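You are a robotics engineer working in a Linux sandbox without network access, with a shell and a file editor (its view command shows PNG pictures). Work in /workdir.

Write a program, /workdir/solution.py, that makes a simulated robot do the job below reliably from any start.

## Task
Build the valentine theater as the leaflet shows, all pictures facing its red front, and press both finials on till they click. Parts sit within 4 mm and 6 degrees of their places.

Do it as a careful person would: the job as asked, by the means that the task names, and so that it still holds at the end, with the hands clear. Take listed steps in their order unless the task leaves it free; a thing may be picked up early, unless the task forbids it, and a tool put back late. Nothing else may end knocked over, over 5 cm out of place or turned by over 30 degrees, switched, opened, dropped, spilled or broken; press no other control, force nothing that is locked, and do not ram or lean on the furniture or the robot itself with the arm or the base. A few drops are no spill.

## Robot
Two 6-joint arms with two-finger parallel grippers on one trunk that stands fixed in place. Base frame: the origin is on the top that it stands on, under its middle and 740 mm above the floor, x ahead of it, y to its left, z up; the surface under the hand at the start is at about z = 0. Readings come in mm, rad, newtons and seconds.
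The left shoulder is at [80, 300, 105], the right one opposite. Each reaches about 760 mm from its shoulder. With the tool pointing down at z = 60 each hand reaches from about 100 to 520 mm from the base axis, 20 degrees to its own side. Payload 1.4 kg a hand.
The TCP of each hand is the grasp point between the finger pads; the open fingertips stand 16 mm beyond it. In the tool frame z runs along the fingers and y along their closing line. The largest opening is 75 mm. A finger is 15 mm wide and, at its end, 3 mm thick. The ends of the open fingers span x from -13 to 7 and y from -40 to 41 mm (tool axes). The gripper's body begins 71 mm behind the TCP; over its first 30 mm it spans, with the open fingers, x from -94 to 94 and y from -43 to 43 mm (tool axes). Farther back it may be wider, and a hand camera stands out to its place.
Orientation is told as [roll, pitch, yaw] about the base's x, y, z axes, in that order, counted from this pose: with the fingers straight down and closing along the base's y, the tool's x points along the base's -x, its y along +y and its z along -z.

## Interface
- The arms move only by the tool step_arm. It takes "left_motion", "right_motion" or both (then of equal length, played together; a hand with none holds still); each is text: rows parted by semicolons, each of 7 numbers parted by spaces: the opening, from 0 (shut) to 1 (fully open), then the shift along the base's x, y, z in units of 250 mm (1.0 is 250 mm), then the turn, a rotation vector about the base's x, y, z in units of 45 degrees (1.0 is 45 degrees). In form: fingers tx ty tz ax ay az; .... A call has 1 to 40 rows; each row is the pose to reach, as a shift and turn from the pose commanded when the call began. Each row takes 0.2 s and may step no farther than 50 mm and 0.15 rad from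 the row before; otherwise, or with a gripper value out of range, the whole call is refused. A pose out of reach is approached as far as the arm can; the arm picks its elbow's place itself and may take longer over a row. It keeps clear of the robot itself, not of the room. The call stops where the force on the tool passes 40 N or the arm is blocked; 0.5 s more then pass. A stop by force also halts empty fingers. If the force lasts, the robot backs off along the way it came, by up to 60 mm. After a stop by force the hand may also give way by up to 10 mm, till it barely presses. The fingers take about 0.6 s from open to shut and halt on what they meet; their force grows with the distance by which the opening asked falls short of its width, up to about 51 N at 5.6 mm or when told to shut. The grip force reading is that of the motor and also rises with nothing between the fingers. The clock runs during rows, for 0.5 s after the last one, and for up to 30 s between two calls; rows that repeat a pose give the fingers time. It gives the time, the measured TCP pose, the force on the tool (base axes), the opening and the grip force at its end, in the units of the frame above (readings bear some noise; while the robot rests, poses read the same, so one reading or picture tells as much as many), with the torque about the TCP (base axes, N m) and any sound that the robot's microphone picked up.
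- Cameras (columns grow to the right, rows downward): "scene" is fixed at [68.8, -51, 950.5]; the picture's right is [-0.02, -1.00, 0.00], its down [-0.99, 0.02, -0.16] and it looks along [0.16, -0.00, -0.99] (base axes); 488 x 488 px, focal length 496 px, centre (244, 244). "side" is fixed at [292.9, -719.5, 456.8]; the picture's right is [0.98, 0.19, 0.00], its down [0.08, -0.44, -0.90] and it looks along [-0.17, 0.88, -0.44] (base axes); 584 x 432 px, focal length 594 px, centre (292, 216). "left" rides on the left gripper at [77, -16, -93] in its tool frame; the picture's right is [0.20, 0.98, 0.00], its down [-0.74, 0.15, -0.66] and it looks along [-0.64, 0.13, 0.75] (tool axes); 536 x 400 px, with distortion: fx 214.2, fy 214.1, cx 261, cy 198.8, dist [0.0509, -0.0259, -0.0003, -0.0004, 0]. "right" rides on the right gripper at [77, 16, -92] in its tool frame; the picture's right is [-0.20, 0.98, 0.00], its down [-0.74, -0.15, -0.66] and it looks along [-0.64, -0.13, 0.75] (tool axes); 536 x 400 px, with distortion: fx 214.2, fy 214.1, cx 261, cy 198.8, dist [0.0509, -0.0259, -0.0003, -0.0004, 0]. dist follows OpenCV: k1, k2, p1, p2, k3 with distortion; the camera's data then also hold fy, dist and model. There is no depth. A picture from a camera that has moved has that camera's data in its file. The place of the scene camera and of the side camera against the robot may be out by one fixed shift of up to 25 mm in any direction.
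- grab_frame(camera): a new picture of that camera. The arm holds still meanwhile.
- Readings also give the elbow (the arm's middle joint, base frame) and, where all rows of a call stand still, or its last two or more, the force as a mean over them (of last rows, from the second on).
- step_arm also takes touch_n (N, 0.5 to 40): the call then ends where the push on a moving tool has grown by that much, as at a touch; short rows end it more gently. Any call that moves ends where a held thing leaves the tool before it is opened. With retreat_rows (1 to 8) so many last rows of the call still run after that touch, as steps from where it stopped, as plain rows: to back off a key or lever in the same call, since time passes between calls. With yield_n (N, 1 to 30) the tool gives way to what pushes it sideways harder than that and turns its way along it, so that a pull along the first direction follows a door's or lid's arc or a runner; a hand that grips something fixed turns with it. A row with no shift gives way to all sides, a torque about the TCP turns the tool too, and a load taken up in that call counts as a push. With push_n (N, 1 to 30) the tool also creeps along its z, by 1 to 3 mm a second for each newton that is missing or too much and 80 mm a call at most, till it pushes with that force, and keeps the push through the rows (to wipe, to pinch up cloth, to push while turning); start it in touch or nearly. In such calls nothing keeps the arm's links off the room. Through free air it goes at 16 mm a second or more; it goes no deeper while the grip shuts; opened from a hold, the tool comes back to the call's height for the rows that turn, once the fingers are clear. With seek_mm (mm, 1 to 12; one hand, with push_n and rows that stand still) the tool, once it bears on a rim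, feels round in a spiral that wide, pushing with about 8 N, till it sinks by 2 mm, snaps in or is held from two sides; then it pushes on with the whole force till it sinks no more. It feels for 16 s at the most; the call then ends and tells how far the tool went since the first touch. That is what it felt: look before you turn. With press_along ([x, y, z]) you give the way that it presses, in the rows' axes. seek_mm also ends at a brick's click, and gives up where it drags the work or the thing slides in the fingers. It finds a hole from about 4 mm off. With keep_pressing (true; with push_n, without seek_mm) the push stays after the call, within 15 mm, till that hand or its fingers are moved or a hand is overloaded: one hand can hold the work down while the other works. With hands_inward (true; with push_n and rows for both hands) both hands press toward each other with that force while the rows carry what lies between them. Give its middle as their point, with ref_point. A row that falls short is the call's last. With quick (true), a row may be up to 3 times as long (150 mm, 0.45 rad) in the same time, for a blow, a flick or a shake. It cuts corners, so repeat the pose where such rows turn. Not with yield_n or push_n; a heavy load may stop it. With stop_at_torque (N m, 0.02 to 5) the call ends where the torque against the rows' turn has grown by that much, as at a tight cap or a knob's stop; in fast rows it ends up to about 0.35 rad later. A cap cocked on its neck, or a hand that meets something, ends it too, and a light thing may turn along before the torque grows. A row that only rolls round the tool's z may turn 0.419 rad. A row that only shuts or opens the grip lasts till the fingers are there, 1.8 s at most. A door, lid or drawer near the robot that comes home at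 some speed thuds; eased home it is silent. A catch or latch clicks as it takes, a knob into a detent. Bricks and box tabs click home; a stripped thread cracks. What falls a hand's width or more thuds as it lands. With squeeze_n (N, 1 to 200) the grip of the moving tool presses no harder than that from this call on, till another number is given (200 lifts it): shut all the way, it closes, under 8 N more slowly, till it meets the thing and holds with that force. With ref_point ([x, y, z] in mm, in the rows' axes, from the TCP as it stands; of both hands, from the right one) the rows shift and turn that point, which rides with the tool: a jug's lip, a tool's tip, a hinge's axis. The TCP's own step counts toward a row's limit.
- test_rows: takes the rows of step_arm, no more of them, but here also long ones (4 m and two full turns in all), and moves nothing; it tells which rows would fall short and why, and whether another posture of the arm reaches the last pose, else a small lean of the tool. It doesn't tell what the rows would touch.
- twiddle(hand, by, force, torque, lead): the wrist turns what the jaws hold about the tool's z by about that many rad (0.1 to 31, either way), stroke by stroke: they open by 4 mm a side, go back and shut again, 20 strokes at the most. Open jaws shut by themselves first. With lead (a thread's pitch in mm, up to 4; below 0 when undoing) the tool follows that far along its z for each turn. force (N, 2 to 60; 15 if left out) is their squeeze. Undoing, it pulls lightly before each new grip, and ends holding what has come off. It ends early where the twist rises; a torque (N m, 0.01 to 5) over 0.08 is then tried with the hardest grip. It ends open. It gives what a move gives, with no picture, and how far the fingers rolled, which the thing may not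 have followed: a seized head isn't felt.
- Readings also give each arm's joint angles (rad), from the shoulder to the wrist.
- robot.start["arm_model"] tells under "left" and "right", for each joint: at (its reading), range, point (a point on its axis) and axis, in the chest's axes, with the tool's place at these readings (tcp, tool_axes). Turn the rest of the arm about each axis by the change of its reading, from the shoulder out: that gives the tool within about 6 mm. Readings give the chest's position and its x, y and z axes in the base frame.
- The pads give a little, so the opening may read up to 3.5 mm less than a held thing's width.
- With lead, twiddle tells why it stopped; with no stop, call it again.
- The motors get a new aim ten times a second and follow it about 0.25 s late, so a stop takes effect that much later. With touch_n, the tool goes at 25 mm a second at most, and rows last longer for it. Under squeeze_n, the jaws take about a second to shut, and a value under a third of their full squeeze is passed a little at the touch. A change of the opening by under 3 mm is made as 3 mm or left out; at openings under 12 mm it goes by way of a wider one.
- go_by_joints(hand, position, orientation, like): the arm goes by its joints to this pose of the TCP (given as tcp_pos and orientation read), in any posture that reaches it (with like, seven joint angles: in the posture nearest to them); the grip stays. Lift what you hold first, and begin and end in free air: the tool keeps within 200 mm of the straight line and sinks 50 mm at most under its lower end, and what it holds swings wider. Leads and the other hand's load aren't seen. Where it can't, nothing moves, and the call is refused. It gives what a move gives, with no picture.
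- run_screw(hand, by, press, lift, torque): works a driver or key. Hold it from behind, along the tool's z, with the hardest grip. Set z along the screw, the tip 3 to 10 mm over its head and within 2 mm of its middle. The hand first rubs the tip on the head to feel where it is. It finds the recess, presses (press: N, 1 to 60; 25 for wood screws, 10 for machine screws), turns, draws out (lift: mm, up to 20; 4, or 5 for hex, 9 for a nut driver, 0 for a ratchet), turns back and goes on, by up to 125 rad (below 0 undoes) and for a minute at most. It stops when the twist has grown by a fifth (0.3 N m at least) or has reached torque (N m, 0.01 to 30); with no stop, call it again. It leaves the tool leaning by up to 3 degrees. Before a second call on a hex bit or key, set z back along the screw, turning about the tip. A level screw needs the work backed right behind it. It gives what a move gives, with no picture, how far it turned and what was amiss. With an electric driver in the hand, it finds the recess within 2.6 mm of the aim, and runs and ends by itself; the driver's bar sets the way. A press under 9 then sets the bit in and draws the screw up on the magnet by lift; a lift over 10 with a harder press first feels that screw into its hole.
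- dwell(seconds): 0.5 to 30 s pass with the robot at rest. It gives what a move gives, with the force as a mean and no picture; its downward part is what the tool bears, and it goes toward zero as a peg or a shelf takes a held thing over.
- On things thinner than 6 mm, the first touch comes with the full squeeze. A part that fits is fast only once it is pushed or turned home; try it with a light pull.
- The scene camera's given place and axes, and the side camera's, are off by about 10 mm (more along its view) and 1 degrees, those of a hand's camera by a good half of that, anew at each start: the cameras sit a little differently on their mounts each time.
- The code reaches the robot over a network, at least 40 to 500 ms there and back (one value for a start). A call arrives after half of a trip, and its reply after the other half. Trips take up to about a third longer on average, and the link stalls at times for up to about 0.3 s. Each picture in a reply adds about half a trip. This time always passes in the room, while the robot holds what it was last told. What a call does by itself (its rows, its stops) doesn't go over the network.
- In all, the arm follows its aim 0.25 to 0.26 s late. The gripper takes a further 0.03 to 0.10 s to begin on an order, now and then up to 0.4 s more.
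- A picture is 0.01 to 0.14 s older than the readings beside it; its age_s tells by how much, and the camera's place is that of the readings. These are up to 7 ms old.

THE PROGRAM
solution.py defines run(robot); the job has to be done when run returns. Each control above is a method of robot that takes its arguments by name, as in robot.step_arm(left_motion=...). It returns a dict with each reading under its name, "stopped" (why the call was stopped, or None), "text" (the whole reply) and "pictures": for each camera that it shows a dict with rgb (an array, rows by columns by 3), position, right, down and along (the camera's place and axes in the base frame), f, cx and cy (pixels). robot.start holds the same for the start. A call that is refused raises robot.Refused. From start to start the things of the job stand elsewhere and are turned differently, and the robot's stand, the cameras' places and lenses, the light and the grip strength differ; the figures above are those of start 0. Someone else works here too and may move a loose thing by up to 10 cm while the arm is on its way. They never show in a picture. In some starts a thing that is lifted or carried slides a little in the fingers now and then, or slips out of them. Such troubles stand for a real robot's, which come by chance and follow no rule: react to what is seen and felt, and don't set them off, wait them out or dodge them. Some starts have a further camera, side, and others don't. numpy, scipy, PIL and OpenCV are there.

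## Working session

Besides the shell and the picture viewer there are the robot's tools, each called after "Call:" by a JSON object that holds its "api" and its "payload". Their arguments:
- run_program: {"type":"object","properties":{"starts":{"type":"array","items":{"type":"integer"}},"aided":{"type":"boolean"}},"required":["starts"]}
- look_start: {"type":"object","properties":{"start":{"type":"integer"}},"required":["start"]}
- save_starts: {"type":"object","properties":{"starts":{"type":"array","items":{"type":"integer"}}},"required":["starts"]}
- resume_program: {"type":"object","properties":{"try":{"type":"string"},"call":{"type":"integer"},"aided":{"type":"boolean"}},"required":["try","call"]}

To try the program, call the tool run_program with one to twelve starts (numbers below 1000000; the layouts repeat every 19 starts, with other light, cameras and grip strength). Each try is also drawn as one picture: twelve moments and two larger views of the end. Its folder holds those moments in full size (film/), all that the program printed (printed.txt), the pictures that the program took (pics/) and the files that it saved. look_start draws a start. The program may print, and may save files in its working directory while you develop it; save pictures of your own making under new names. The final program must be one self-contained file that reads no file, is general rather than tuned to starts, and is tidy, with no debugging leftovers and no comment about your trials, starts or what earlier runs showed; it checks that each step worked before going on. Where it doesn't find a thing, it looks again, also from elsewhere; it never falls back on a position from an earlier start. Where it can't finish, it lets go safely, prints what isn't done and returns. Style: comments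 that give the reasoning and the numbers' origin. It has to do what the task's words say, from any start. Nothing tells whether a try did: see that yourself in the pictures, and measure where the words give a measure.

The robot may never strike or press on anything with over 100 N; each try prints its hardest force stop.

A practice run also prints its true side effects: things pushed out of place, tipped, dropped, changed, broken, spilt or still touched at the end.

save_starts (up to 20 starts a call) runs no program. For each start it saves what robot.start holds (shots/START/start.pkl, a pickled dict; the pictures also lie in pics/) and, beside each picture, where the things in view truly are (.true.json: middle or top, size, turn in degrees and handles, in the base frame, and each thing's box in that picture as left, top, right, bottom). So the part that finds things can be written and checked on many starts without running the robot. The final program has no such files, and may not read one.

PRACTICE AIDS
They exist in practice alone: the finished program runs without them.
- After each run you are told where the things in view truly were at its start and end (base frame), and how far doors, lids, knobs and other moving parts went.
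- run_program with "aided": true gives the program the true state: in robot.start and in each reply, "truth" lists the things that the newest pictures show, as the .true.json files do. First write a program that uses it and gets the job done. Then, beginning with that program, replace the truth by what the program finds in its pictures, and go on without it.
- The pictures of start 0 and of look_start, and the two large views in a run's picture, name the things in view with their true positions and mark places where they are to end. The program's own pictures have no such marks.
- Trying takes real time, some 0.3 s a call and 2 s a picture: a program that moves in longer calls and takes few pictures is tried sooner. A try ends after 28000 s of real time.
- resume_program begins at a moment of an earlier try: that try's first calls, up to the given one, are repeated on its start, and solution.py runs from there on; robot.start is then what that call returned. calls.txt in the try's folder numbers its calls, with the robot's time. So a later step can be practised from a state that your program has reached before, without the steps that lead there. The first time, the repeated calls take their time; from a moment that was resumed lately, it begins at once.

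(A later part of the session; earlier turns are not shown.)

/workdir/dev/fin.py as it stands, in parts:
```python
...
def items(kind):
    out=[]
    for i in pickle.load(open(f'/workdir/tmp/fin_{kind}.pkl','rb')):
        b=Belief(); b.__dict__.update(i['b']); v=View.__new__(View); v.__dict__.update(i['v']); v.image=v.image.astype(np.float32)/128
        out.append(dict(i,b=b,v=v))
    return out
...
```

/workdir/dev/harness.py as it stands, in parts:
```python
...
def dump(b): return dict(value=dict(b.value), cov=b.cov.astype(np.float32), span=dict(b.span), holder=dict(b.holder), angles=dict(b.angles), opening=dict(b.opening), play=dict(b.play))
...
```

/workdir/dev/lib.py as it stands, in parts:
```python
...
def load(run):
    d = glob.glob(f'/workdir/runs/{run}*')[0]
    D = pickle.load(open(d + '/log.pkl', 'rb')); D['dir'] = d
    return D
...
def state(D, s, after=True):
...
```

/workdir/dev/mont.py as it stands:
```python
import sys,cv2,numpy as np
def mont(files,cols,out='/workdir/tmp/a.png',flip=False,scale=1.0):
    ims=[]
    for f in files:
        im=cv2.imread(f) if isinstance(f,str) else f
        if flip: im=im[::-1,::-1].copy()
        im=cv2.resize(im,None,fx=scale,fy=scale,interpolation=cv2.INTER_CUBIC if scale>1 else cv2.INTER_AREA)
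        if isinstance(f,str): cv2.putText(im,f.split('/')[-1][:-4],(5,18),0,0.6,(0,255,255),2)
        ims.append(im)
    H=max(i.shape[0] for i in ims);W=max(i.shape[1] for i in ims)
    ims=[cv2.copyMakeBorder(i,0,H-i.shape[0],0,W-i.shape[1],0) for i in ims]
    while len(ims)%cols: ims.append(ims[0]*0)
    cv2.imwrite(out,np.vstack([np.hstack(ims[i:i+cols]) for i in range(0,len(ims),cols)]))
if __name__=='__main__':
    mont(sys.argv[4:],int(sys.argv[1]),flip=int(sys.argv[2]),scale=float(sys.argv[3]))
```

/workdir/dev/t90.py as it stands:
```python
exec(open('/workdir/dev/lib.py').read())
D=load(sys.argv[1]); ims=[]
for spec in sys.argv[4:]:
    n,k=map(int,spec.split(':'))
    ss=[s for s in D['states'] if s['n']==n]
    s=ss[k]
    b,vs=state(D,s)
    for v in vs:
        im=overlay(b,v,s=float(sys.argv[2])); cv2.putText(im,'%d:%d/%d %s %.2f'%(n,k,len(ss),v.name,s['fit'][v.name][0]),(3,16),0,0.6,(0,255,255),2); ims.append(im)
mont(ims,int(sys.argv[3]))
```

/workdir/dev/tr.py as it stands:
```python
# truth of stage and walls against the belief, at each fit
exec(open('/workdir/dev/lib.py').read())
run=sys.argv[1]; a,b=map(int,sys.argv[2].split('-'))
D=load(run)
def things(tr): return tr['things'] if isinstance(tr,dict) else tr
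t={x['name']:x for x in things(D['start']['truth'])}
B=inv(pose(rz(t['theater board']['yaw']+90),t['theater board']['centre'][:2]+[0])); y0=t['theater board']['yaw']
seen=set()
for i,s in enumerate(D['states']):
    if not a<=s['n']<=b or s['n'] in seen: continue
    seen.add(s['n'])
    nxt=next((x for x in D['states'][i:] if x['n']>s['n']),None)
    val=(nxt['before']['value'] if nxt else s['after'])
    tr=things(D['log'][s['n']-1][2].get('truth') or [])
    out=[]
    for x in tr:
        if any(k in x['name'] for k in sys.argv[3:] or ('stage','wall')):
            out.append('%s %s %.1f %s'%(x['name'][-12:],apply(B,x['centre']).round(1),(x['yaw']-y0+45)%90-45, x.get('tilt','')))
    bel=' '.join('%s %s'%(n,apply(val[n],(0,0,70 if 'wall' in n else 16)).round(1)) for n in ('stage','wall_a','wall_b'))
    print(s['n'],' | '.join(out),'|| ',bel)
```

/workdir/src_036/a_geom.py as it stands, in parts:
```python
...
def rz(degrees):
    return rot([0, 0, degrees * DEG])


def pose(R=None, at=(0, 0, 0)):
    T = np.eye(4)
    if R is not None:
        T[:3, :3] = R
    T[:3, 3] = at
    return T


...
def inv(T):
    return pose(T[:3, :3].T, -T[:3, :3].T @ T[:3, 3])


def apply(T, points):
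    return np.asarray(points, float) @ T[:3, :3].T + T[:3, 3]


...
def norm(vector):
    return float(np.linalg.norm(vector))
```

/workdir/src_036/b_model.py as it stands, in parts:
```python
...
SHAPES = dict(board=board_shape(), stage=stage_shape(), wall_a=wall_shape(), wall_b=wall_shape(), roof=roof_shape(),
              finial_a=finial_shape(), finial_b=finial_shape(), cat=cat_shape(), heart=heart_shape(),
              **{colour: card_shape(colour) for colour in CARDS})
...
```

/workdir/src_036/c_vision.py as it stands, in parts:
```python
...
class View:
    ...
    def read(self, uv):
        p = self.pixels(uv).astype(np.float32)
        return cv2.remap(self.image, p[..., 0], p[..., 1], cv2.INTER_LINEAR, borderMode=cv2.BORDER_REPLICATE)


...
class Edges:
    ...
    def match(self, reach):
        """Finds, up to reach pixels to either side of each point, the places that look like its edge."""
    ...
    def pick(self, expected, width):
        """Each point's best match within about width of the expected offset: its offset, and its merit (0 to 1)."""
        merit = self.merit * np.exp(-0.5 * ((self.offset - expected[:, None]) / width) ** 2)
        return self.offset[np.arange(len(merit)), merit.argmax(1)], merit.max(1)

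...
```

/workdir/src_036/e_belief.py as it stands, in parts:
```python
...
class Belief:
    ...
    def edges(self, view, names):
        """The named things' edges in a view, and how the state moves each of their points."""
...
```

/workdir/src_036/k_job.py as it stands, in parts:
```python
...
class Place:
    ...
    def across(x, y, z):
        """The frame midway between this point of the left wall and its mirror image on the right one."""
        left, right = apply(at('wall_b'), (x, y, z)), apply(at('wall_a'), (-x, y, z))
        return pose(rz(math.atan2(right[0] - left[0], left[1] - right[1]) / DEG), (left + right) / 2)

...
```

View /workdir/tmp/a.png

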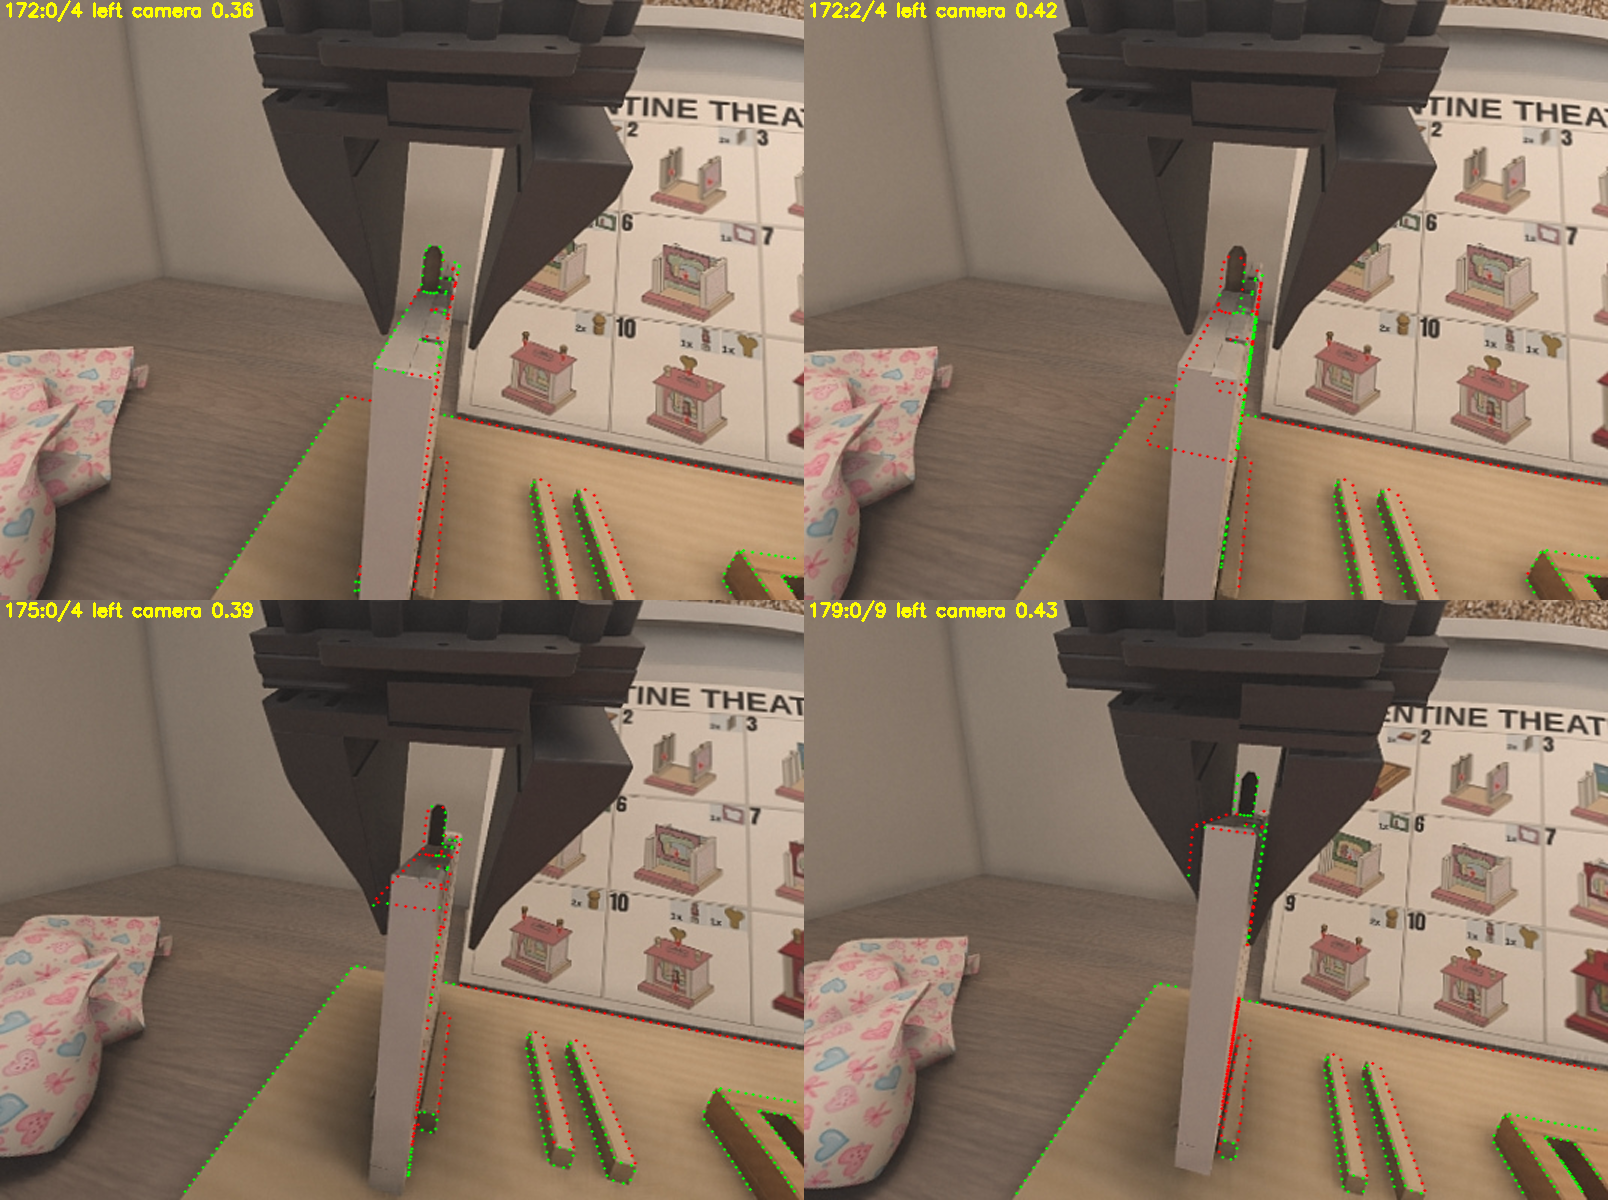

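```bash
cd /workdir; cat src/c_vision.py; grep -n "wall" src/b_model.py
```

```text
# ---------------------------------------------------------------- pictures
# Picture points (uv) are counted from the optical centre and free of distortion, until pixels are read.

class View:
    """One picture, and where its camera is believed to be (T: the axes right, down and along)."""

    def __init__(self, name, picture):
        self.name = name
        self.image = np.ascontiguousarray(picture['rgb'], np.float32) / 128
        # The darkest twentieth of a well-lit picture is under 70.  In an overexposed one light colours merge.
        self.gain = max(1.0, np.percentile(picture['rgb'], 5) / 70) ** 1.25
        self.blank = minimum_filter(picture['rgb'].min(2), 9) > 240
        self.f = np.array([picture['f'], picture.get('fy', picture['f'])], float)
        self.centre = np.array([picture['cx'], picture['cy']], float) - 0.5
        self.dist = np.array(picture.get('dist', np.zeros(5)), float)
        U, _, V = np.linalg.svd(np.array([picture['right'], picture['down'], picture['along']], float).T)
        self.T = pose(U @ V, picture['position'])

    def project(self, points):
        local = (np.asarray(points, float) - self.T[:3, 3]) @ self.T[:3, :3]
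        return local[..., :2] / np.maximum(local[..., 2:], 1e-3) * self.f, local[..., 2]

    def pixels(self, uv):
        x, y = uv[..., 0] / self.f[0], uv[..., 1] / self.f[1]
        k1, k2, p1, p2, k3 = self.dist[:5]
        r2 = np.minimum(x * x + y * y, 2.9)  # beyond the picture's corners the polynomial would fold back
        gain = 1 + r2 * (k1 + r2 * (k2 + r2 * k3))
        return np.stack([x * gain + 2 * p1 * x * y + p2 * (r2 + 2 * x * x),
                         y * gain + 2 * p2 * x * y + p1 * (r2 + 2 * y * y)], -1) * self.f + self.centre

    def inside(self, uv, rim=1):
        p = self.pixels(uv)
        return ((p > rim) & (p < np.array(self.image.shape[1::-1]) - 1 - rim)).all(-1)

    def shows(self, uv):
        """Whether these points are in the picture, and not in a blank white part of it."""
        inside = self.inside(uv, 4)
        column, row = (self.pixels(uv) * inside[:, None]).astype(int).T
        return inside & ~self.blank[row, column]

    def read(self, uv):
        p = self.pixels(uv).astype(np.float32)
        return cv2.remap(self.image, p[..., 0], p[..., 1], cv2.INTER_LINEAR, borderMode=cv2.BORDER_REPLICATE)


def cast(view, uv, bodies):
    """Depth, colour and the body's number (-1: nothing, -2: unpainted) along the rays through uv.
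    bodies: name -> (solids, pose)."""
    rays = np.c_[uv / view.f, np.ones(len(uv))] @ view.T[:3, :3].T
    depth, owner = np.full(len(uv), np.inf), np.full(len(uv), -1)
    colour = np.tile(np.array(COLOURS['room'], float), (len(uv), 1))
    u, v = np.ascontiguousarray(uv.T)
    for number, (solids, T) in enumerate(bodies.values()):
        eye = (view.T[:3, 3] - T[:3, 3]) @ T[:3, :3]
        for solid in solids:
            corners, z = view.project(apply(T, solid.points))
            if z.max() < 5:
                continue
            low, high = corners.min(0), corners.max(0)
            i = np.flatnonzero((u >= low[0]) & (u <= high[0]) & (v >= low[1]) & (v <= high[1]) | (z.min() < 5))
            if not len(i):
                continue
            normals = solid.normals @ T[:3, :3].T
            slope = rays[i] @ normals.T
            facing = slope < -1e-9
            reach = -(solid.normals @ eye + solid.offsets) / np.where(facing, slope, np.maximum(slope, 1e-9))
            entries = np.where(facing, reach, -np.inf)
            face, entry = entries.argmax(1), entries.max(1)
            hit = (entry > 5) & (entry < np.where(facing, np.inf, reach).min(1)) & (entry < depth[i])
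            depth[i[hit]], owner[i[hit]] = entry[hit], (number if solid.painted else -2)
            colour[i[hit]] = (solid.colours * (0.7 + 0.3 * normals[:, 2:]))[face[hit]]  # the light comes from above
    return depth, colour, owner


HALF = 10  # a profile across an edge has this many half-pixel steps to each side
WINDOW = np.exp(-0.5 * ((np.arange(2 * HALF - 1) - HALF + 1) / 4.8) ** 2).astype(np.float32)


class Edges:
    """Points on the edges of the named bodies that should show in a view, each with the colour steps that the
    model expects across it."""

    def __init__(self, view, bodies, names, spacing=6.0):
        self.view = view
        A, B, body = self.segments(view, bodies, names)
        (a, za), (b, zb) = view.project(A), view.project(B)
        length = np.linalg.norm(b - a, axis=1)
        count = np.where(length > 1.5, np.maximum(1, length // spacing), 0).astype(int)
        line = np.repeat(np.arange(len(a)), count)
        s = (np.arange(len(line)) - np.repeat(np.cumsum(count) - count, count) + 0.5) / count[line]
        uv = a[line] + (b - a)[line] * s[:, None]
        s = s * za[line] / (s * za[line] + (1 - s) * zb[line])  # the same share, in space
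        z = za[line] + (zb - za)[line] * s
        across = (b - a)[line, ::-1] * [-1, 1] / length[line, None]
        i = np.flatnonzero(view.shows(uv))
        depth = cast(view, np.r_[uv[i] + 0.02 * across[i], uv[i] - 0.02 * across[i]], bodies)[0]
        i = i[depth.reshape(2, -1).max(0) > z[i] - 0.4]
        steps = (np.arange(2 * HALF) - HALF + 0.5) / 2
        depth, colour, owner = cast(view, (uv[i, None] + across[i, None] * steps[:, None]).reshape(-1, 2), bodies)
        depth, owner = depth.reshape(-1, 2 * HALF), owner.reshape(-1, 2 * HALF)
        jumps = np.diff(np.log(np.minimum(colour * view.gain, 255) + 25).reshape(-1, 2 * HALF, 3), axis=1)
        # Leave out edges without contrast, those in a crowd, and those that run close behind another thing's outline.
        behind = ((owner != body[line[i], None]) & (depth < z[i, None] - 4))[:, HALF - 5:HALF + 5].any(1)
        sizes = np.linalg.norm(jumps, axis=2)
        keep = (sizes[:, HALF - 1] > 0.13) & ((sizes > 0.1).sum(1) < 5) & ~(owner == -2).any(1) & ~behind
        i, self.contrast = i[keep], sizes[keep, HALF - 1]
        self.uv, self.across, self.line, self.z = uv[i], across[i], line[i], z[i]
        self.body = np.array(list(bodies))[body[self.line]]
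        self.points = A[self.line] + (B - A)[self.line] * s[i, None]
        template = gaussian_filter1d(jumps[keep], 2.0, axis=1, mode='constant')  # the lenses blur by about a pixel
        self.template = template / np.sqrt((template ** 2).sum(2) @ WINDOW)[:, None, None]
        # How many pixels each point goes across its edge for a millimetre along each axis.
        self.pull = np.c_[self.across * view.f, -(self.across * self.uv).sum(1)] / self.z[:, None] @ view.T[:3, :3].T

    @staticmethod
    def segments(view, bodies, names):
        """The ends and body numbers of the edges that face the camera, cut off 30 mm before it."""
        rows = [np.zeros((0, 7))]
        for number, (name, (solids, T)) in enumerate(bodies.items()):
            eye = (view.T[:3, 3] - T[:3, 3]) @ T[:3, :3]
            for solid in solids if name in names else ():
                shown = (solid.normals @ eye + solid.offsets > 0)[solid.edges[:, 2:]].sum(1)
                ends = apply(T, solid.points)[solid.edges[shown == 1 if solid.smooth else shown >= 1, :2]]
                rows.append(np.c_[ends.reshape(-1, 6), np.full(len(ends), number)])
        rows = np.concatenate(rows)
        rows = rows[np.maximum(view.project(rows[:, :3])[1], view.project(rows[:, 3:6])[1]) > 31]
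        A, B = rows[:, :3], rows[:, 3:6]
        za, zb = view.project(A)[1][:, None], view.project(B)[1][:, None]
        cut = A + (B - A) * (30 - za) / (zb - za + 1e-9)
        return np.where(za < 30, cut, A), np.where(zb < 30, cut, B), rows[:, 6].astype(int)

    def moves(self, origin):
        """How far each point goes across its edge for a twist about origin."""
        return np.c_[self.pull, np.cross(self.points - origin, self.pull)]

    def match(self, reach):
        """Finds, up to reach pixels to either side of each point, the places that look like its edge."""
        k = self.middle = int(2 * reach) + 2
        steps = (np.arange(2 * (HALF + k)) - HALF - k + 0.5) / 2
        line = self.uv[:, None] + self.across[:, None] * steps[:, None]
        along = self.across[:, None, ::-1] * [1, -1]
        real = sum(self.view.read(line + along * o) for o in range(-2, 3)) / 5
        level = gaussian_filter1d(real, 4.0, axis=1)[:, HALF:HALF + 2 * k + 1] + 0.2
        real = gaussian_filter1d(np.diff(real, axis=1), 1.2, axis=1)
        windows = np.lib.stride_tricks.sliding_window_view
        template = (self.template * WINDOW[:, None]).astype(np.float32)
        dots = np.einsum('nsck,nkc->nsc', windows(real, len(WINDOW), axis=1), template)
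        energy = (windows(real ** 2, len(WINDOW), axis=1) @ WINDOW / level ** 2).sum(2)
        # The likeness is taken on relative steps, which light and colour cast don't change; the place on the
        # plain ones, which don't draw it toward the dark side.
        inside = self.view.inside(line[:, HALF:HALF + 2 * k + 1])
        likeness = (dots / level).sum(2) / np.sqrt(energy + 0.06 ** 2) * inside
        d = dots.sum(2)
        before, here, after = d[:, :-2], d[:, 1:-1], d[:, 2:]
        self.merit = np.pad((here > before) & (here >= after), ((0, 0), (1, 1))) * (likeness > 0.35) * likeness ** 2
        self.offset = np.tile((np.arange(2 * k + 1) - k) / 2, (len(d), 1))
        peak = 0.25 * (after - before) / np.maximum(2 * here - before - after, 1e-6)  # of a parabola through the three
        self.offset[:, 1:-1] += np.clip(peak, -0.25, 0.25)

    def pick(self, expected, width):
        """Each point's best match within about width of the expected offset: its offset, and its merit (0 to 1)."""
        merit = self.merit * np.exp(-0.5 * ((self.offset - expected[:, None]) / width) ** 2)
        return self.offset[np.arange(len(merit)), merit.argmax(1)], merit.max(1)

    def search(self, i, J, start, cov, rng):
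        """The change of state, likely under cov, that lays most of the points i on matching edges.  J tells how
        the state moves them, start their offsets so far.  Random guesses, ever closer round the best ones."""
        values, vectors = np.linalg.eigh(cov)
        L = vectors * np.sqrt(np.maximum(values, 0))
        _, sizes, V = np.linalg.svd(J @ L / math.sqrt(len(J)), full_matrices=False)
        sizes = sizes[:int(np.clip((sizes > 0.4).sum(), 1, 8))]
        L = L @ V[:len(sizes)].T
        guesses = np.r_[np.zeros((1, len(sizes))), 1.2 * rng.normal(size=(3000, len(sizes)))]
        width = max(1.0, 0.22 * sizes[0])
        every = slice(None, None, 1 + len(i) // 400)
        for _ in range(6):
            table = gaussian_filter1d(self.merit[i[every]], 2 * width, axis=1, mode='constant') * 5 * width
            table -= table.mean(1, keepdims=True)
            column = np.rint(2 * (guesses @ (J[every] @ L).T + start[every])).astype(int) + self.middle
            gain = table[np.arange(len(table)), np.clip(column, 0, 2 * self.middle)].mean(1)
            gain = gain - 0.003 * (guesses ** 2).sum(1)
            guesses = np.repeat(guesses[np.argsort(-gain)[:24]], 40, 0)
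            guesses[1:] += rng.normal(size=guesses[1:].shape) * np.minimum(0.5 * width / sizes, 0.6)
            width = max(0.8, 0.7 * width)
        return L @ guesses[0]


def overhead(view, z, xs, ys, step):
    """The picture redrawn as a map of the level z; rows go along x and columns along y."""
    X, Y = np.meshgrid(np.arange(*xs, step), np.arange(*ys, step), indexing='ij')
    uv, depth = view.project(np.stack([X, Y, np.full(X.shape, z)], -1))
    return view.read(uv) * (view.inside(uv) & (depth > 0))[..., None], X, Y


def red_plates(view, z, size, xs, ys, count):
    """The poses, best first, at which a level red plate of this size may lie at the height z."""
    image, X, Y = overhead(view, z, xs, ys, 3.0)
    r, g, b = np.moveaxis(image + 0.05, -1, 0)
    red = np.clip((r / np.maximum(g, b) - 1.4) / 0.4, 0, 1).astype(np.float32)  # the paint has 2, wood 1.25
    u, v = np.meshgrid(*[np.arange(-135, 136, 3.0)] * 2, indexing='ij')
    best, turn = np.full(red.shape, -1.0), np.zeros(red.shape)
    for degrees in range(-90, 90, 3):
        c, s = math.cos(degrees * DEG), math.sin(degrees * DEG)
        out = np.maximum(np.abs(c * u + s * v) - size[0] / 2, np.abs(c * v - s * u) - size[1] / 2)
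        plate, rim = out < 0, (out > 3) & (out < 18)
        kernel = (plate / plate.sum() - rim / rim.sum()).astype(np.float32)
        score = cv2.filter2D(red, -1, kernel, borderType=cv2.BORDER_CONSTANT)
        turn[score > best] = degrees
        best = np.maximum(best, score)
    found = []
    while len(found) < count and best.max() > 0.25:
        i = np.unravel_index(best.argmax(), best.shape)
        found.append(pose(rz(turn[i]), (X[i], Y[i], 0)))
        best[np.hypot(X - X[i], Y - Y[i]) < 45] = 0
    return found


def hue(rgb):
    """What is left of a colour without its brightness."""
    logs = np.log(np.asarray(rgb, np.float32) + 12)
    return logs - logs.mean(-1, keepdims=True)


def bare(view, points, bodies):
    """Whether the bare board or table should show in line with each of these points, and the colour there."""
    uv, depth = view.project(points)
    _, colour, owner = cast(view, uv, bodies)
    ground = [k for k, name in enumerate(bodies) if name in ('board', 'room')]
    return np.isin(owner, ground) & view.inside(uv) & (depth > 0), colour


def cover(view, bodies, solids, colour, rests, middle, radius, step):
    """How much of a loose thing's outline shows its colour instead of the ground's (-1 to 1), for each of the
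    poses that it can rest in, shifted over a square grid round middle.  bodies is all else, which may hide it
    or have its colour."""
    z = apply(rests[0], np.concatenate([solid.points for solid in solids]))[:, 2].mean()
    rim = int(max(np.abs(solid.points).max() for solid in solids) * 1.7 / step) + 2
    n = int(radius / step) + rim
    image, X, Y = overhead(view, z, *[(c - n * step, c + (n + 0.5) * step) for c in middle[:2]], step)
    ground, expected = bare(view, np.c_[X.ravel(), Y.ravel(), np.full(X.size, z)], bodies)
    ground, expected = ground.reshape(X.shape), hue(expected).reshape(image.shape)
    change, wanted = hue(128 * image) - expected, hue(COLOURS[colour]) - expected
    change -= np.median(change[ground], axis=0) if ground.any() else 0  # the camera's colour cast
    share = (change * wanted).sum(-1) / np.maximum((wanted ** 2).sum(-1), 1e-3)
    astray = np.linalg.norm(change - share[..., None] * wanted, axis=-1) > 0.2
    # The ground stays under a share of 0.15, and in a pale picture the thing has 0.5.  Glints on the gold are
    # up to 9 mm wide and have the ground's hue; what may be one counts half.
    evidence = (np.clip((share - 0.27) / 0.12, -1, 1) * ~astray * ground).astype(np.float32)
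    glint = cv2.getStructuringElement(cv2.MORPH_ELLIPSE, (1 + 2 * round(5 / step),) * 2)
    evidence = np.maximum(evidence, np.minimum(cv2.morphologyEx(evidence, cv2.MORPH_CLOSE, glint), 0.5)) * ground
    eye, outlines = view.T[:3, 3] - (*middle[:2], 0), np.zeros((len(rests), 2 * rim + 1, 2 * rim + 1), np.float32)
    for rest, outline in zip(rests, outlines):
        for solid in solids:
            rays = apply(rest, solid.points) - eye
            flat = (eye[:2] + rays[:, :2] * (z - eye[2]) / np.minimum(rays[:, 2:], -1)) / step + rim
            cv2.fillConvexPoly(outline, cv2.convexHull(np.rint(16 * flat[:, ::-1]).astype(np.int32)), 1, shift=4)
    sums = [cv2.filter2D(evidence, -1, outline)[rim:-rim, rim:-rim] for outline in outlines]
    return np.array(sums) / max(1, outlines[0].sum())


7:               red=(172, 77, 78), hole=(85, 58, 54), wall=(248, 229, 196), hearts=(227, 199, 186),
100:def wall_shape():
102:    ribs = [box(cuts[2 * k:2 * k + 2], (-6.44, -0.8), (15, 122.3), 'wall',
103:                xn='groove' if k > 0 else 'wall', xp='groove' if k < 5 else 'wall') for k in range(6)]
104:    return Shape(ribs + [box((-61.9, 61.9), (-0.8, 6.72), (0, 122.3), 'wall', yp='hearts', yn='groove'),
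105:                         box((-61.9, 61.9), (-6.44, -0.8), (0, 15), 'wall', zp='groove'),
158:SHAPES = dict(board=board_shape(), stage=stage_shape(), wall_a=wall_shape(), wall_b=wall_shape(), roof=roof_shape(),
161:# The table, the room's wall behind the leaflet, and the cloth to the left of the board.
```

```bash
cd /workdir; export OMP_NUM_THREADS=1; python3 dev/tr.py 036_start154 160-196 'wall' | cut -c1-260;  python3 dev/t90.py 036_start154 1.5 2 167:0 167:1 173:0 173:2
```

```text
161 ed side wall [  9.9 -63.6  82. ] 0.0 0 | ed side wall [ 71.4 229.8  76. ] 0.0 0 ||  stage [ 0.2  0.1 16. ] wall_a [ 10.6 -63.3  82.3] wall_b [ 72.3 230.1  76.2]
164 ed side wall [  9.9 -63.6  82. ] 0.0 0 | ed side wall [ 71.4 229.8  76. ] 0.0 0 ||  stage [ 0.2  0.1 16. ] wall_a [ 10.7 -63.3  82.3] wall_b [ 72.3 230.1  76.2]
167 ed side wall [  9.9 -63.6  82. ] 0.0 0 | ed side wall [ 71.4 229.8  76. ] 0.0 0 ||  stage [ 0.3  0.  16. ] wall_a [ 10.6 -63.3  82.3] wall_b [ 86.1 237.1  76.2]
173 ed side wall [  9.9 -63.6  82. ] 0.0 0 | ed side wall [ 71.4 229.8  76. ] 0.0 0 ||  stage [ 0.3  0.1 16. ] wall_a [ 10.6 -63.3  82.3] wall_b [ 9.2 -0.  16.6]
179 ed side wall [  9.9 -63.6  82. ] 0.0 0 | ed side wall [ 68.6 231.2 109. ] 1.0 1 ||  stage [ 0.3  0.  16. ] wall_a [ 10.6 -63.3  82.3] wall_b [ 8.9 -0.3 16.5]
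181 ed side wall [  9.9 -63.6  82. ] 0.0 0 | ed side wall [ 67.2 229.8 113. ] 1.0 1 ||  stage [ 0.3  0.  16. ] wall_a [ 10.6 -63.3  82.3] wall_b [ 8.9 -0.4 16.4]
183 ed side wall [  9.9 -63.6  82. ] 0.0 0 | ed side wall [ 58.  202.2 113. ] 1.0 1 ||  stage [ 0.2 -0.1 16. ] wall_a [ 10.6 -63.4  82.3] wall_b [ 8.9 -0.4 16.3]
185 ed side wall [  9.9 -63.6  82. ] 0.0 0 | ed side wall [ 48.8 167.6 114. ] 0.0 1 ||  stage [ 0.2 -0.1 16. ] wall_a [ 10.6 -63.4  82.3] wall_b [ 8.9 -0.4 16.3]
187 ed side wall [  9.9 -63.6  82. ] 0.0 0 | ed side wall [ 37.5 133.6 114. ] 0.0 0 ||  stage [ 0.2 -0.1 16. ] wall_a [ 10.5 -63.4  82.3] wall_b [ 8.9 -0.4 16.2]
189 ed side wall [  9.9 -63.6  82. ] 0.0 0 | ed side wall [ 27.6  98.3 114. ] 0.0 1 ||  stage [ 0.2 -0.1 16. ] wall_a [ 10.5 -63.4  82.3] wall_b [ 9.  -0.4 16.3]
191 ed side wall [  9.9 -63.6  82. ] 0.0 0 | ed side wall [ 15.6  63.6 114. ] 0.0 1 ||  stage [ 0.2 -0.2 16. ] wall_a [ 10.5 -63.4  82.3] wall_b [ 4.   0.2 19. ]
194 ed side wall [  9.9 -63.6  82. ] 0.0 0 | ed side wall [ 15.6  63.6 114. ] 0.0 1 ||  stage [ 0.4 -0.3 16. ] wall_a [ 10.8 -63.6  82.3] wall_b [ 3.7  0.4 19.9]
```

View /workdir/tmp/a.png

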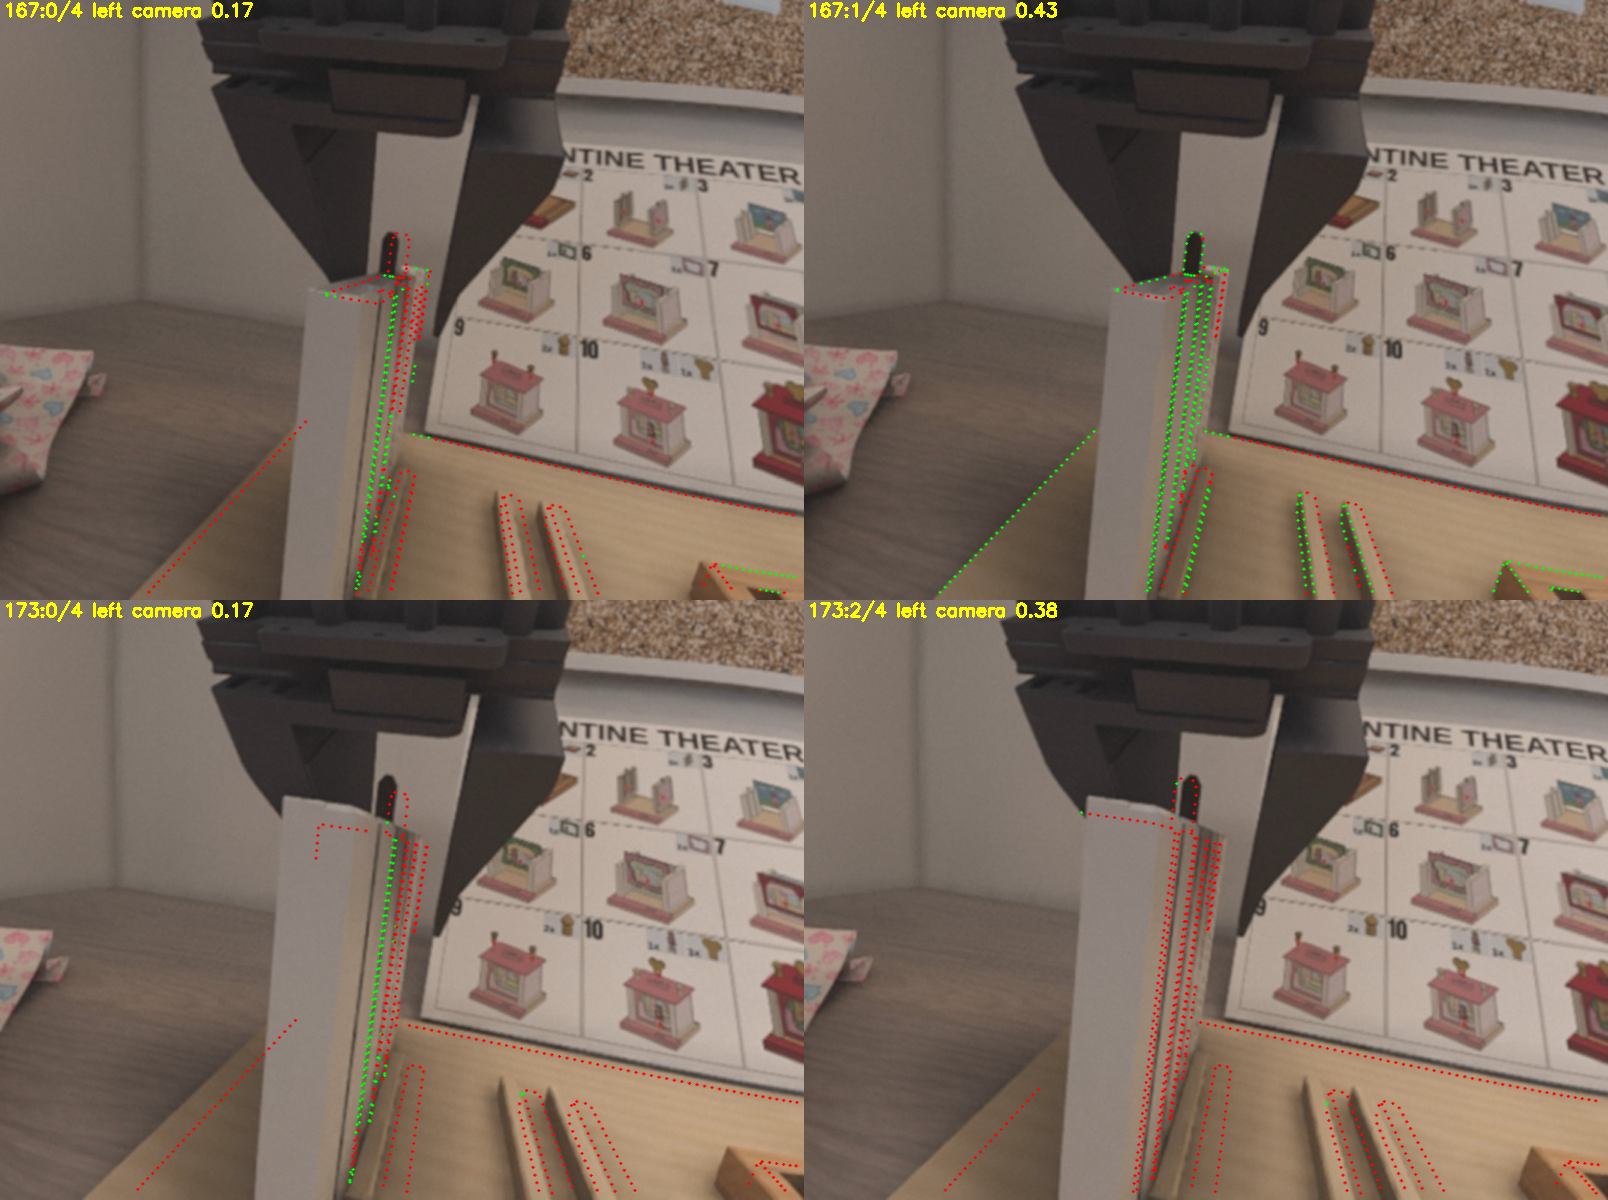

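```bash
cd /workdir; export OMP_NUM_THREADS=1; cat dev/t81.py | head -60; python3 - <<'E'
exec(open('/workdir/dev/lib.py').read())
D=load('036_start148')
tr=D['log'][171][2]['truth']; tr=tr['things'] if isinstance(tr,dict) else tr
for x in tr: print({k:x[k] for k in x if k not in('box',)})
print([ (s['n'],s['cams'],s['unsure'],s['names']) for s in D['states'] if 160<s['n']<200])
E
du -sh runs; df -h /workdir | tail -1
```

```text
# bench: the first two-camera check (or ferry look) after each injected slip, from the logged prior
exec(open('/workdir/dev/lib.py').read())
import re
def say(*a): pass
def tw(t): return t
def things(tr): return tr['things'] if isinstance(tr,dict) else tr
def cases(runs, kind):
  for d in sorted(sum((glob.glob(f'/workdir/runs/{r}*') for r in runs),[])):
    D=load(d.split('/')[-1]); t={x['name']:x for x in things(D['start']['truth'])}
    B=inv(pose(rz(t['theater board']['yaw']+90),t['theater board']['centre'][:2]+[0]))
    armed=False; grasp_n=None
    for l in open(d+'/said.txt'):
        n=int(l.split()[0][1:-1]); w=l.split()[1]
        if w=='PLAN': part=l.split()[2]
        if w=='width': grasp_n=n
        if w=='INJECT': armed=True
        if w=='PLAN' and kind!='all': armed=False
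        if w in kind.split(',') and armed or (kind=='all' and w=='check' and not armed):
            armed=False
            s=next(s for s in D['states'] if s['n']==n); b,vs=state(D,s,after=False)
            if part not in b.holder: continue
            taken=next(s for s in D['states'] if s['n']>grasp_n)['before']['value'][part]
            tr=[apply(B,x['centre']) for k in (n-1,n-2) for x in things(D['log'][k][2].get('truth') or []) if 'wall' in x['name']]
            c=apply(b.pose(part),(0,0,70)); c=min(tr,key=lambda p:norm(p-c))
            yield d[-12:]+'@%d'%n, b, vs, part, taken, c
def job(b,taken,vs):
    J=Job.__new__(Job); J.belief=copy.deepcopy(b); J.taken=taken; J.built=['stage']; J.eyes=Eyes.__new__(Eyes); J.eyes.belief=J.belief; J.eyes.look=lambda *c: vs
    return J
def bench(kind, variants, runs=('034','035')):
    for name,b,vs,part,taken,c in cases(runs,kind):
        out=[]
        for f in variants:
            J=job(b,taken,vs); t=time.time(); f(J,part,vs)
            out.append('%5.1f (%.2f, %2.0fs)'%(norm(apply(J.belief.pose(part),(0,0,70))-c),J.eyes.fits[part][0],time.time()-t))
        print('%-18s prior %5.1f |'%(name,norm(apply(b.pose(part),(0,0,70))-c)),' | '.join(out),flush=True)
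{'name': 'grooved side wall', 'centre': [355.0, -23.0, 82.0], 'size': [13.0, 124.0, 140.0], 'yaw': 90.0, 'tilt': 0, 'foot_top_z': [12.0, 152.0]}
{'name': 'grooved side wall', 'centre': [417.0, 270.0, 76.0], 'size': [13.0, 124.0, 140.0], 'yaw': -90.0, 'tilt': 0, 'foot_top_z': [6.0, 146.0]}
{'name': 'red scenery card', 'centre': [393.0, -155.0, 60.0], 'size': [124.0, 3.0, 108.0], 'yaw': -90.0, 'tilt': 3, 'foot_top_z': [6.0, 114.0]}
{'name': 'pink scenery card', 'centre': [317.0, -155.0, 60.0], 'size': [124.0, 3.0, 108.0], 'yaw': -90.0, 'tilt': 3, 'foot_top_z': [6.0, 114.0]}
{'name': 'green scenery card', 'centre': [469.0, -155.0, 60.0], 'size': [124.0, 3.0, 108.0], 'yaw': -90.0, 'tilt': 3, 'foot_top_z': [6.0, 114.0]}
{'name': 'yellow scenery card', 'centre': [355.0, -155.0, 60.0], 'size': [124.0, 3.0, 108.0], 'yaw': -90.0, 'tilt': 3, 'foot_top_z': [6.0, 114.0]}
{'name': 'blue scenery card', 'centre': [434.0, -155.0, 60.0], 'size': [124.0, 3.0, 108.0], 'yaw': -90.0, 'tilt': 0, 'foot_top_z': [6.0, 114.0]}
{'name': 'theater roof', 'centre': [257.0, 240.0, 17.0], 'size': [160.0, 132.0, 21.0], 'yaw': -90.0, 'tilt': 0, 'foot_top_z': [6.0, 27.0]}
{'name': 'gold heart crest', 'centre': [245.0, -222.0, 35.0], 'size': [50.0, 3.0, 58.0], 'yaw': -90.0, 'tilt': 0, 'foot_top_z': [6.0, 65.0]}
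{'name': 'cat actor figure', 'centre': [245.0, -148.0, 43.0], 'size': [25.0, 3.0, 75.0], 'yaw': -90.0, 'tilt': 0, 'foot_top_z': [6.0, 81.0]}
{'name': 'gold finial', 'centre': [270.0, -85.0, 23.0], 'size': [21.0, 21.0, 34.0], 'yaw': -90.0, 'tilt': 0, 'foot_top_z': [6.0, 40.0]}
{'name': 'gold finial', 'centre': [218.0, -85.0, 23.0], 'size': [21.0, 21.0, 34.0], 'yaw': -90.0, 'tilt': 0, 'foot_top_z': [6.0, 40.0]}
{'name': 'tea towel', 'centre': [343.0, 477.0, 22.0], 'corners': [[205.0, 437.0, 16.0], [216.0, 393.0, 1.0], [490.0, 499.0, 12.0], [451.0, 550.0, 1.0]], 'top_z': 55.0, 'own_corners': [[479.0, 491.0, 1.0], [359.0, 539.0, 1.0], [216.0, 393.0, 1.0], [323.0, 530.0, 30.0]], 'lies_open': 0.2}
{'name': 'theater stage', 'centre': [343.0, 40.0, 16.0], 'size': [164.0, 168.0, 20.0], 'yaw': -90.0, 'tilt': 0, 'foot_top_z': [6.0, 26.0]}
{'name': 'theater board', 'centre': [345.0, 40.0, 10.0], 'size': [600.0, 320.0, 19.0], 'yaw': -90.0, 'tilt': 0, 'foot_top_z': [0.0, 19.0]}
{'name': 'theater leaflet', 'centre': [610.0, 40.0, 133.0], 'size': [420.0, 193.0, 265.0], 'yaw': -90.0, 'tilt': 0, 'foot_top_z': [0.0, 265.0]}
[(165, ['left camera', 'right camera'], ['wall_a'], None), (165, ['left camera', 'right camera'], ['wall_a'], None), (165, ['left camera', 'right camera'], ['stage', 'wall_a'], None), (169, ['scene camera'], ['stage', 'wall_a', 'wall_b', 'blue', 'yellow', 'green', 'pink', 'curtain', 'roof', 'finial_a', 'finial_b', 'cat', 'heart'], None), (169, ['scene camera'], ['stage', 'wall_a', 'wall_b', 'blue', 'yellow', 'green', 'pink', 'curtain', 'roof', 'finial_a', 'finial_b', 'cat', 'heart'], None), (169, ['scene camera'], ['stage', 'wall_a', 'wall_b', 'blue', 'yellow', 'green', 'pink', 'curtain', 'roof', 'finial_a', 'finial_b', 'cat', 'heart'], None), (172, ['left camera'], ['wall_b'],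 None), (172, ['left camera'], ['wall_b'], None), (172, ['left camera'], ['wall_b'], None), (172, ['left camera'], ['wall_b'], None), (175, ['left camera'], ['wall_b'], None), (175, ['left camera'], ['wall_b'], None), (175, ['left camera'], ['wall_b'], None), (175, ['left camera'], ['wall_b'], None), (179, ['left camera'], ['wall_b'], None), (179, ['left camera'], ['wall_b'], None), (179, ['left camera'], ['wall_b'], None), (179, ['left camera'], ['wall_b'], None), (179, ['left camera'], ['wall_b'], None), (179, ['left camera'], ['wall_b'], None), (179, ['left camera'], ['wall_b'], None), (179, ['left camera'], ['wall_b'], None), (179, ['left camera'], ['wall_b'], None), (181, ['left camera'], ['wall_b'], None), (181, ['left camera'], ['wall_b'], None), (181, ['left camera'], ['wall_b'], None), (181, ['left camera'], ['wall_b'], None), (181, ['left camera'], ['wall_b'], None), (181, ['left camera'], ['wall_b'], None), (181, ['left camera'], ['wall_b'], None), (181, ['left camera'], ['wall_b'], None), (181, ['left camera'], ['wall_b'], None), (183, ['left camera'], ['wall_b'], None), (183, ['left camera'], ['wall_b'], None), (183, ['left camera'], ['wall_b'], None), (183, ['left camera'], ['wall_b'], None), (183, ['left camera'], ['wall_b'], None), (183, ['left camera'], ['wall_b'], None), (183, ['left camera'], ['wall_b'], None), (183, ['left camera'], ['wall_b'], None), (183, ['left camera'], ['wall_b'], None), (185, ['left camera'], ['wall_b'], None), (185, ['left camera'], ['wall_b'], None), (185, ['left camera'], ['wall_b'], None), (185, ['left camera'], ['wall_b'], None), (185, ['left camera'], ['wall_b'], None), (185, ['left camera'], ['wall_b'], None), (185, ['left camera'], ['wall_b'], None), (185, ['left camera'], ['wall_b'], None), (185, ['left camera'], ['wall_b'],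 None), (187, ['left camera'], ['wall_b'], None), (187, ['left camera'], ['wall_b'], None), (187, ['left camera'], ['wall_b'], None), (187, ['left camera'], ['wall_b'], None), (187, ['left camera'], ['wall_b'], None), (187, ['left camera'], ['wall_b'], None), (187, ['left camera'], ['wall_b'], None), (187, ['left camera'], ['wall_b'], None), (187, ['left camera'], ['wall_b'], None), (189, ['left camera'], ['wall_b'], None), (189, ['left camera'], ['wall_b'], None), (189, ['left camera'], ['wall_b'], None), (189, ['left camera'], ['wall_b'], None), (189, ['left camera'], ['wall_b'], None), (189, ['left camera'], ['wall_b'], None), (189, ['left camera'], ['wall_b'], None), (189, ['left camera'], ['wall_b'], None), (189, ['left camera'], ['wall_b'], None), (192, ['left camera', 'right camera'], ['wall_b'], None), (192, ['left camera', 'right camera'], ['wall_b'], None), (192, ['left camera', 'right camera'], ['wall_b'], None), (192, ['left camera', 'right camera'], ['wall_b'], None), (192, ['left camera', 'right camera'], ['wall_b'], None), (192, ['left camera', 'right camera'], ['wall_b'], None), (192, ['left camera', 'right camera'], ['wall_b'], None), (192, ['left camera', 'right camera'], ['wall_b'], None), (192, ['left camera', 'right camera'], ['wall_b'], None), (192, ['left camera', 'right camera'], ['wall_b'], None), (192, ['left camera', 'right camera'], ['wall_b'], None), (192, ['left camera', 'right camera'], ['wall_b'], None), (192, ['left camera', 'right camera'], ['wall_b'], None), (192, ['left camera', 'right camera'], ['stage', 'wall_a', 'wall_b', 'blue', 'yellow', 'green', 'pink', 'curtain', 'roof', 'finial_a', 'finial_b', 'cat', 'heart'], None), (197, ['left camera', 'right camera'], ['wall_b'], None), (197, ['left camera', 'right camera'], ['wall_b'], None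), (197, ['left camera', 'right camera'], ['wall_b'], None), (197, ['left camera', 'right camera'], ['wall_b'], None), (197, ['left camera', 'right camera'], ['wall_b'], None), (197, ['left camera', 'right camera'], ['wall_b'], None), (197, ['left camera', 'right camera'], ['wall_b'], None), (197, ['left camera', 'right camera'], ['wall_b'], None), (197, ['left camera', 'right camera'], ['wall_b'], None), (197, ['left camera', 'right camera'], ['wall_b'], None), (197, ['left camera', 'right camera'], ['wall_b'], None), (197, ['left camera', 'right camera'], ['wall_b'], None), (197, ['left camera', 'right camera'], ['wall_b'], None), (197, ['left camera', 'right camera'], ['stage', 'wall_a', 'wall_b', 'blue', 'yellow', 'green', 'pink', 'curtain', 'roof', 'finial_a', 'finial_b', 'cat', 'heart'], None), (199, ['left camera', 'right camera'], ['wall_b'], None), (199, ['left camera', 'right camera'], ['wall_b'], None), (199, ['left camera', 'right camera'], ['wall_b'], None), (199, ['left camera', 'right camera'], ['wall_b'], None), (199, ['left camera', 'right camera'], ['wall_b'], None), (199, ['left camera', 'right camera'], ['wall_b'], None), (199, ['left camera', 'right camera'], ['wall_b'], None), (199, ['left camera', 'right camera'], ['wall_b'], None), (199, ['left camera', 'right camera'], ['wall_b'], None), (199, ['left camera', 'right camera'], ['wall_b'], None), (199, ['left camera', 'right camera'], ['wall_b'], None), (199, ['left camera', 'right camera'], ['wall_b'], None), (199, ['left camera', 'right camera'], ['wall_b'], None), (199, ['left camera', 'right camera'], ['stage', 'wall_a', 'wall_b', 'blue', 'yellow', 'green', 'pink', 'curtain', 'roof', 'finial_a', 'finial_b', 'cat', 'heart'], None)]
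16G	runs
/dev/vda        252G   18G   64G  22% /
```

```bash
cd /workdir; export OMP_NUM_THREADS=1; mkdir -p tmp/hyp; cat > dev/t91.py <<'E'
# per-point merits of every logged hypothesis, with its error against the truth
exec(open('/workdir/dev/lib.py').read())
def things(tr): return tr['things'] if isinstance(tr,dict) else tr
KEY=dict(wall_a='wall',wall_b='wall',blue='blue',yellow='yellow',green='green',pink='pink',curtain='red sc',roof='roof',finial_a='finial',finial_b='finial',cat='cat',heart='heart',stage='stage')
def centre(name):
    p=np.concatenate([s.points for s in SHAPES[name].solids]); return (p.min(0)+p.max(0))/2
for run in sys.argv[1:]:
    D=load(run); t={x['name']:x for x in things(D['start']['truth'])}
    B=inv(pose(rz(t['theater board']['yaw']+90),t['theater board']['centre'][:2]+[0]))
    groups={}
    for s in D['states']:
        if s['unsure'] and s['names'] is None: groups.setdefault((s['n'],tuple(s['cams'])),[]).append(s)
    out=[]
    for (n,cams),ss in groups.items():
        part=ss[0]['unsure'][0]
        if len(ss)<2 or part=='stage' or part not in ss[0]['before']['value']: continue
        tr=[apply(B,x['centre']) for k in range(n-len(cams),n) for x in things(D['log'][k][2].get('truth') or []) if KEY[part] in x['name']]
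        if not tr: continue
        b,vs=state(D,ss[0],after=False); c0=apply(b.pose(part),centre(part)); c=min(tr,key=lambda p:norm(p-c0)); H=[]
        for s in ss:
            if part not in s['after']: continue
            b.value=dict(s['before']['value']); start=apply(b.pose(part),centre(part))-c0
            b.value=dict(s['after']); pts=[]
            for v in vs:
                E,J=b.edges(v,b.things())
                if not len(J): continue
                E.match(3); m=E.pick(np.zeros(len(J)),1.0)[1]
                pts.append(dict(uv=E.uv.astype('f4'),across=E.across.astype('f4'),line=E.line,body=E.body,m=m.astype('f4')))
            H.append(dict(names=list(s['unsure']),start=start,err=apply(b.pose(part),centre(part))-c,pts=pts,fit=s['fit']))
        out.append(dict(run=run,n=n,cams=cams,part=part,held=part in b.holder,prior=c0-c,H=H))
    pickle.dump(out,open(f'/workdir/tmp/hyp/{run}.pkl','wb')); print(run,len(out),flush=True)
E
R=($(ls runs | grep -E "^03[3-6]_")); A=(); Bq=(); for i in "${!R[@]}"; do if ((i%2)); then A+=(${R[i]}); else Bq+=(${R[i]}); fi; done
(python3 dev/t91.py ${A[@]} > tmp/hA.txt 2>&1 &) ; timeout 570 python3 dev/t91.py ${Bq[@]} > tmp/hB.txt 2>&1; cat tmp/hA.txt tmp/hB.txt
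```

```text
033_start33 47
033_start88 47
034_start33 74
034_start88 51
035_start132 32
035_start140 58
035_start58 116
036_start145 107
036_start147 108
033_start132 47
033_start58 47
034_start132 74
034_start58 116
035_start127 57
035_start137 62
035_start143 53
036_start132 114
```

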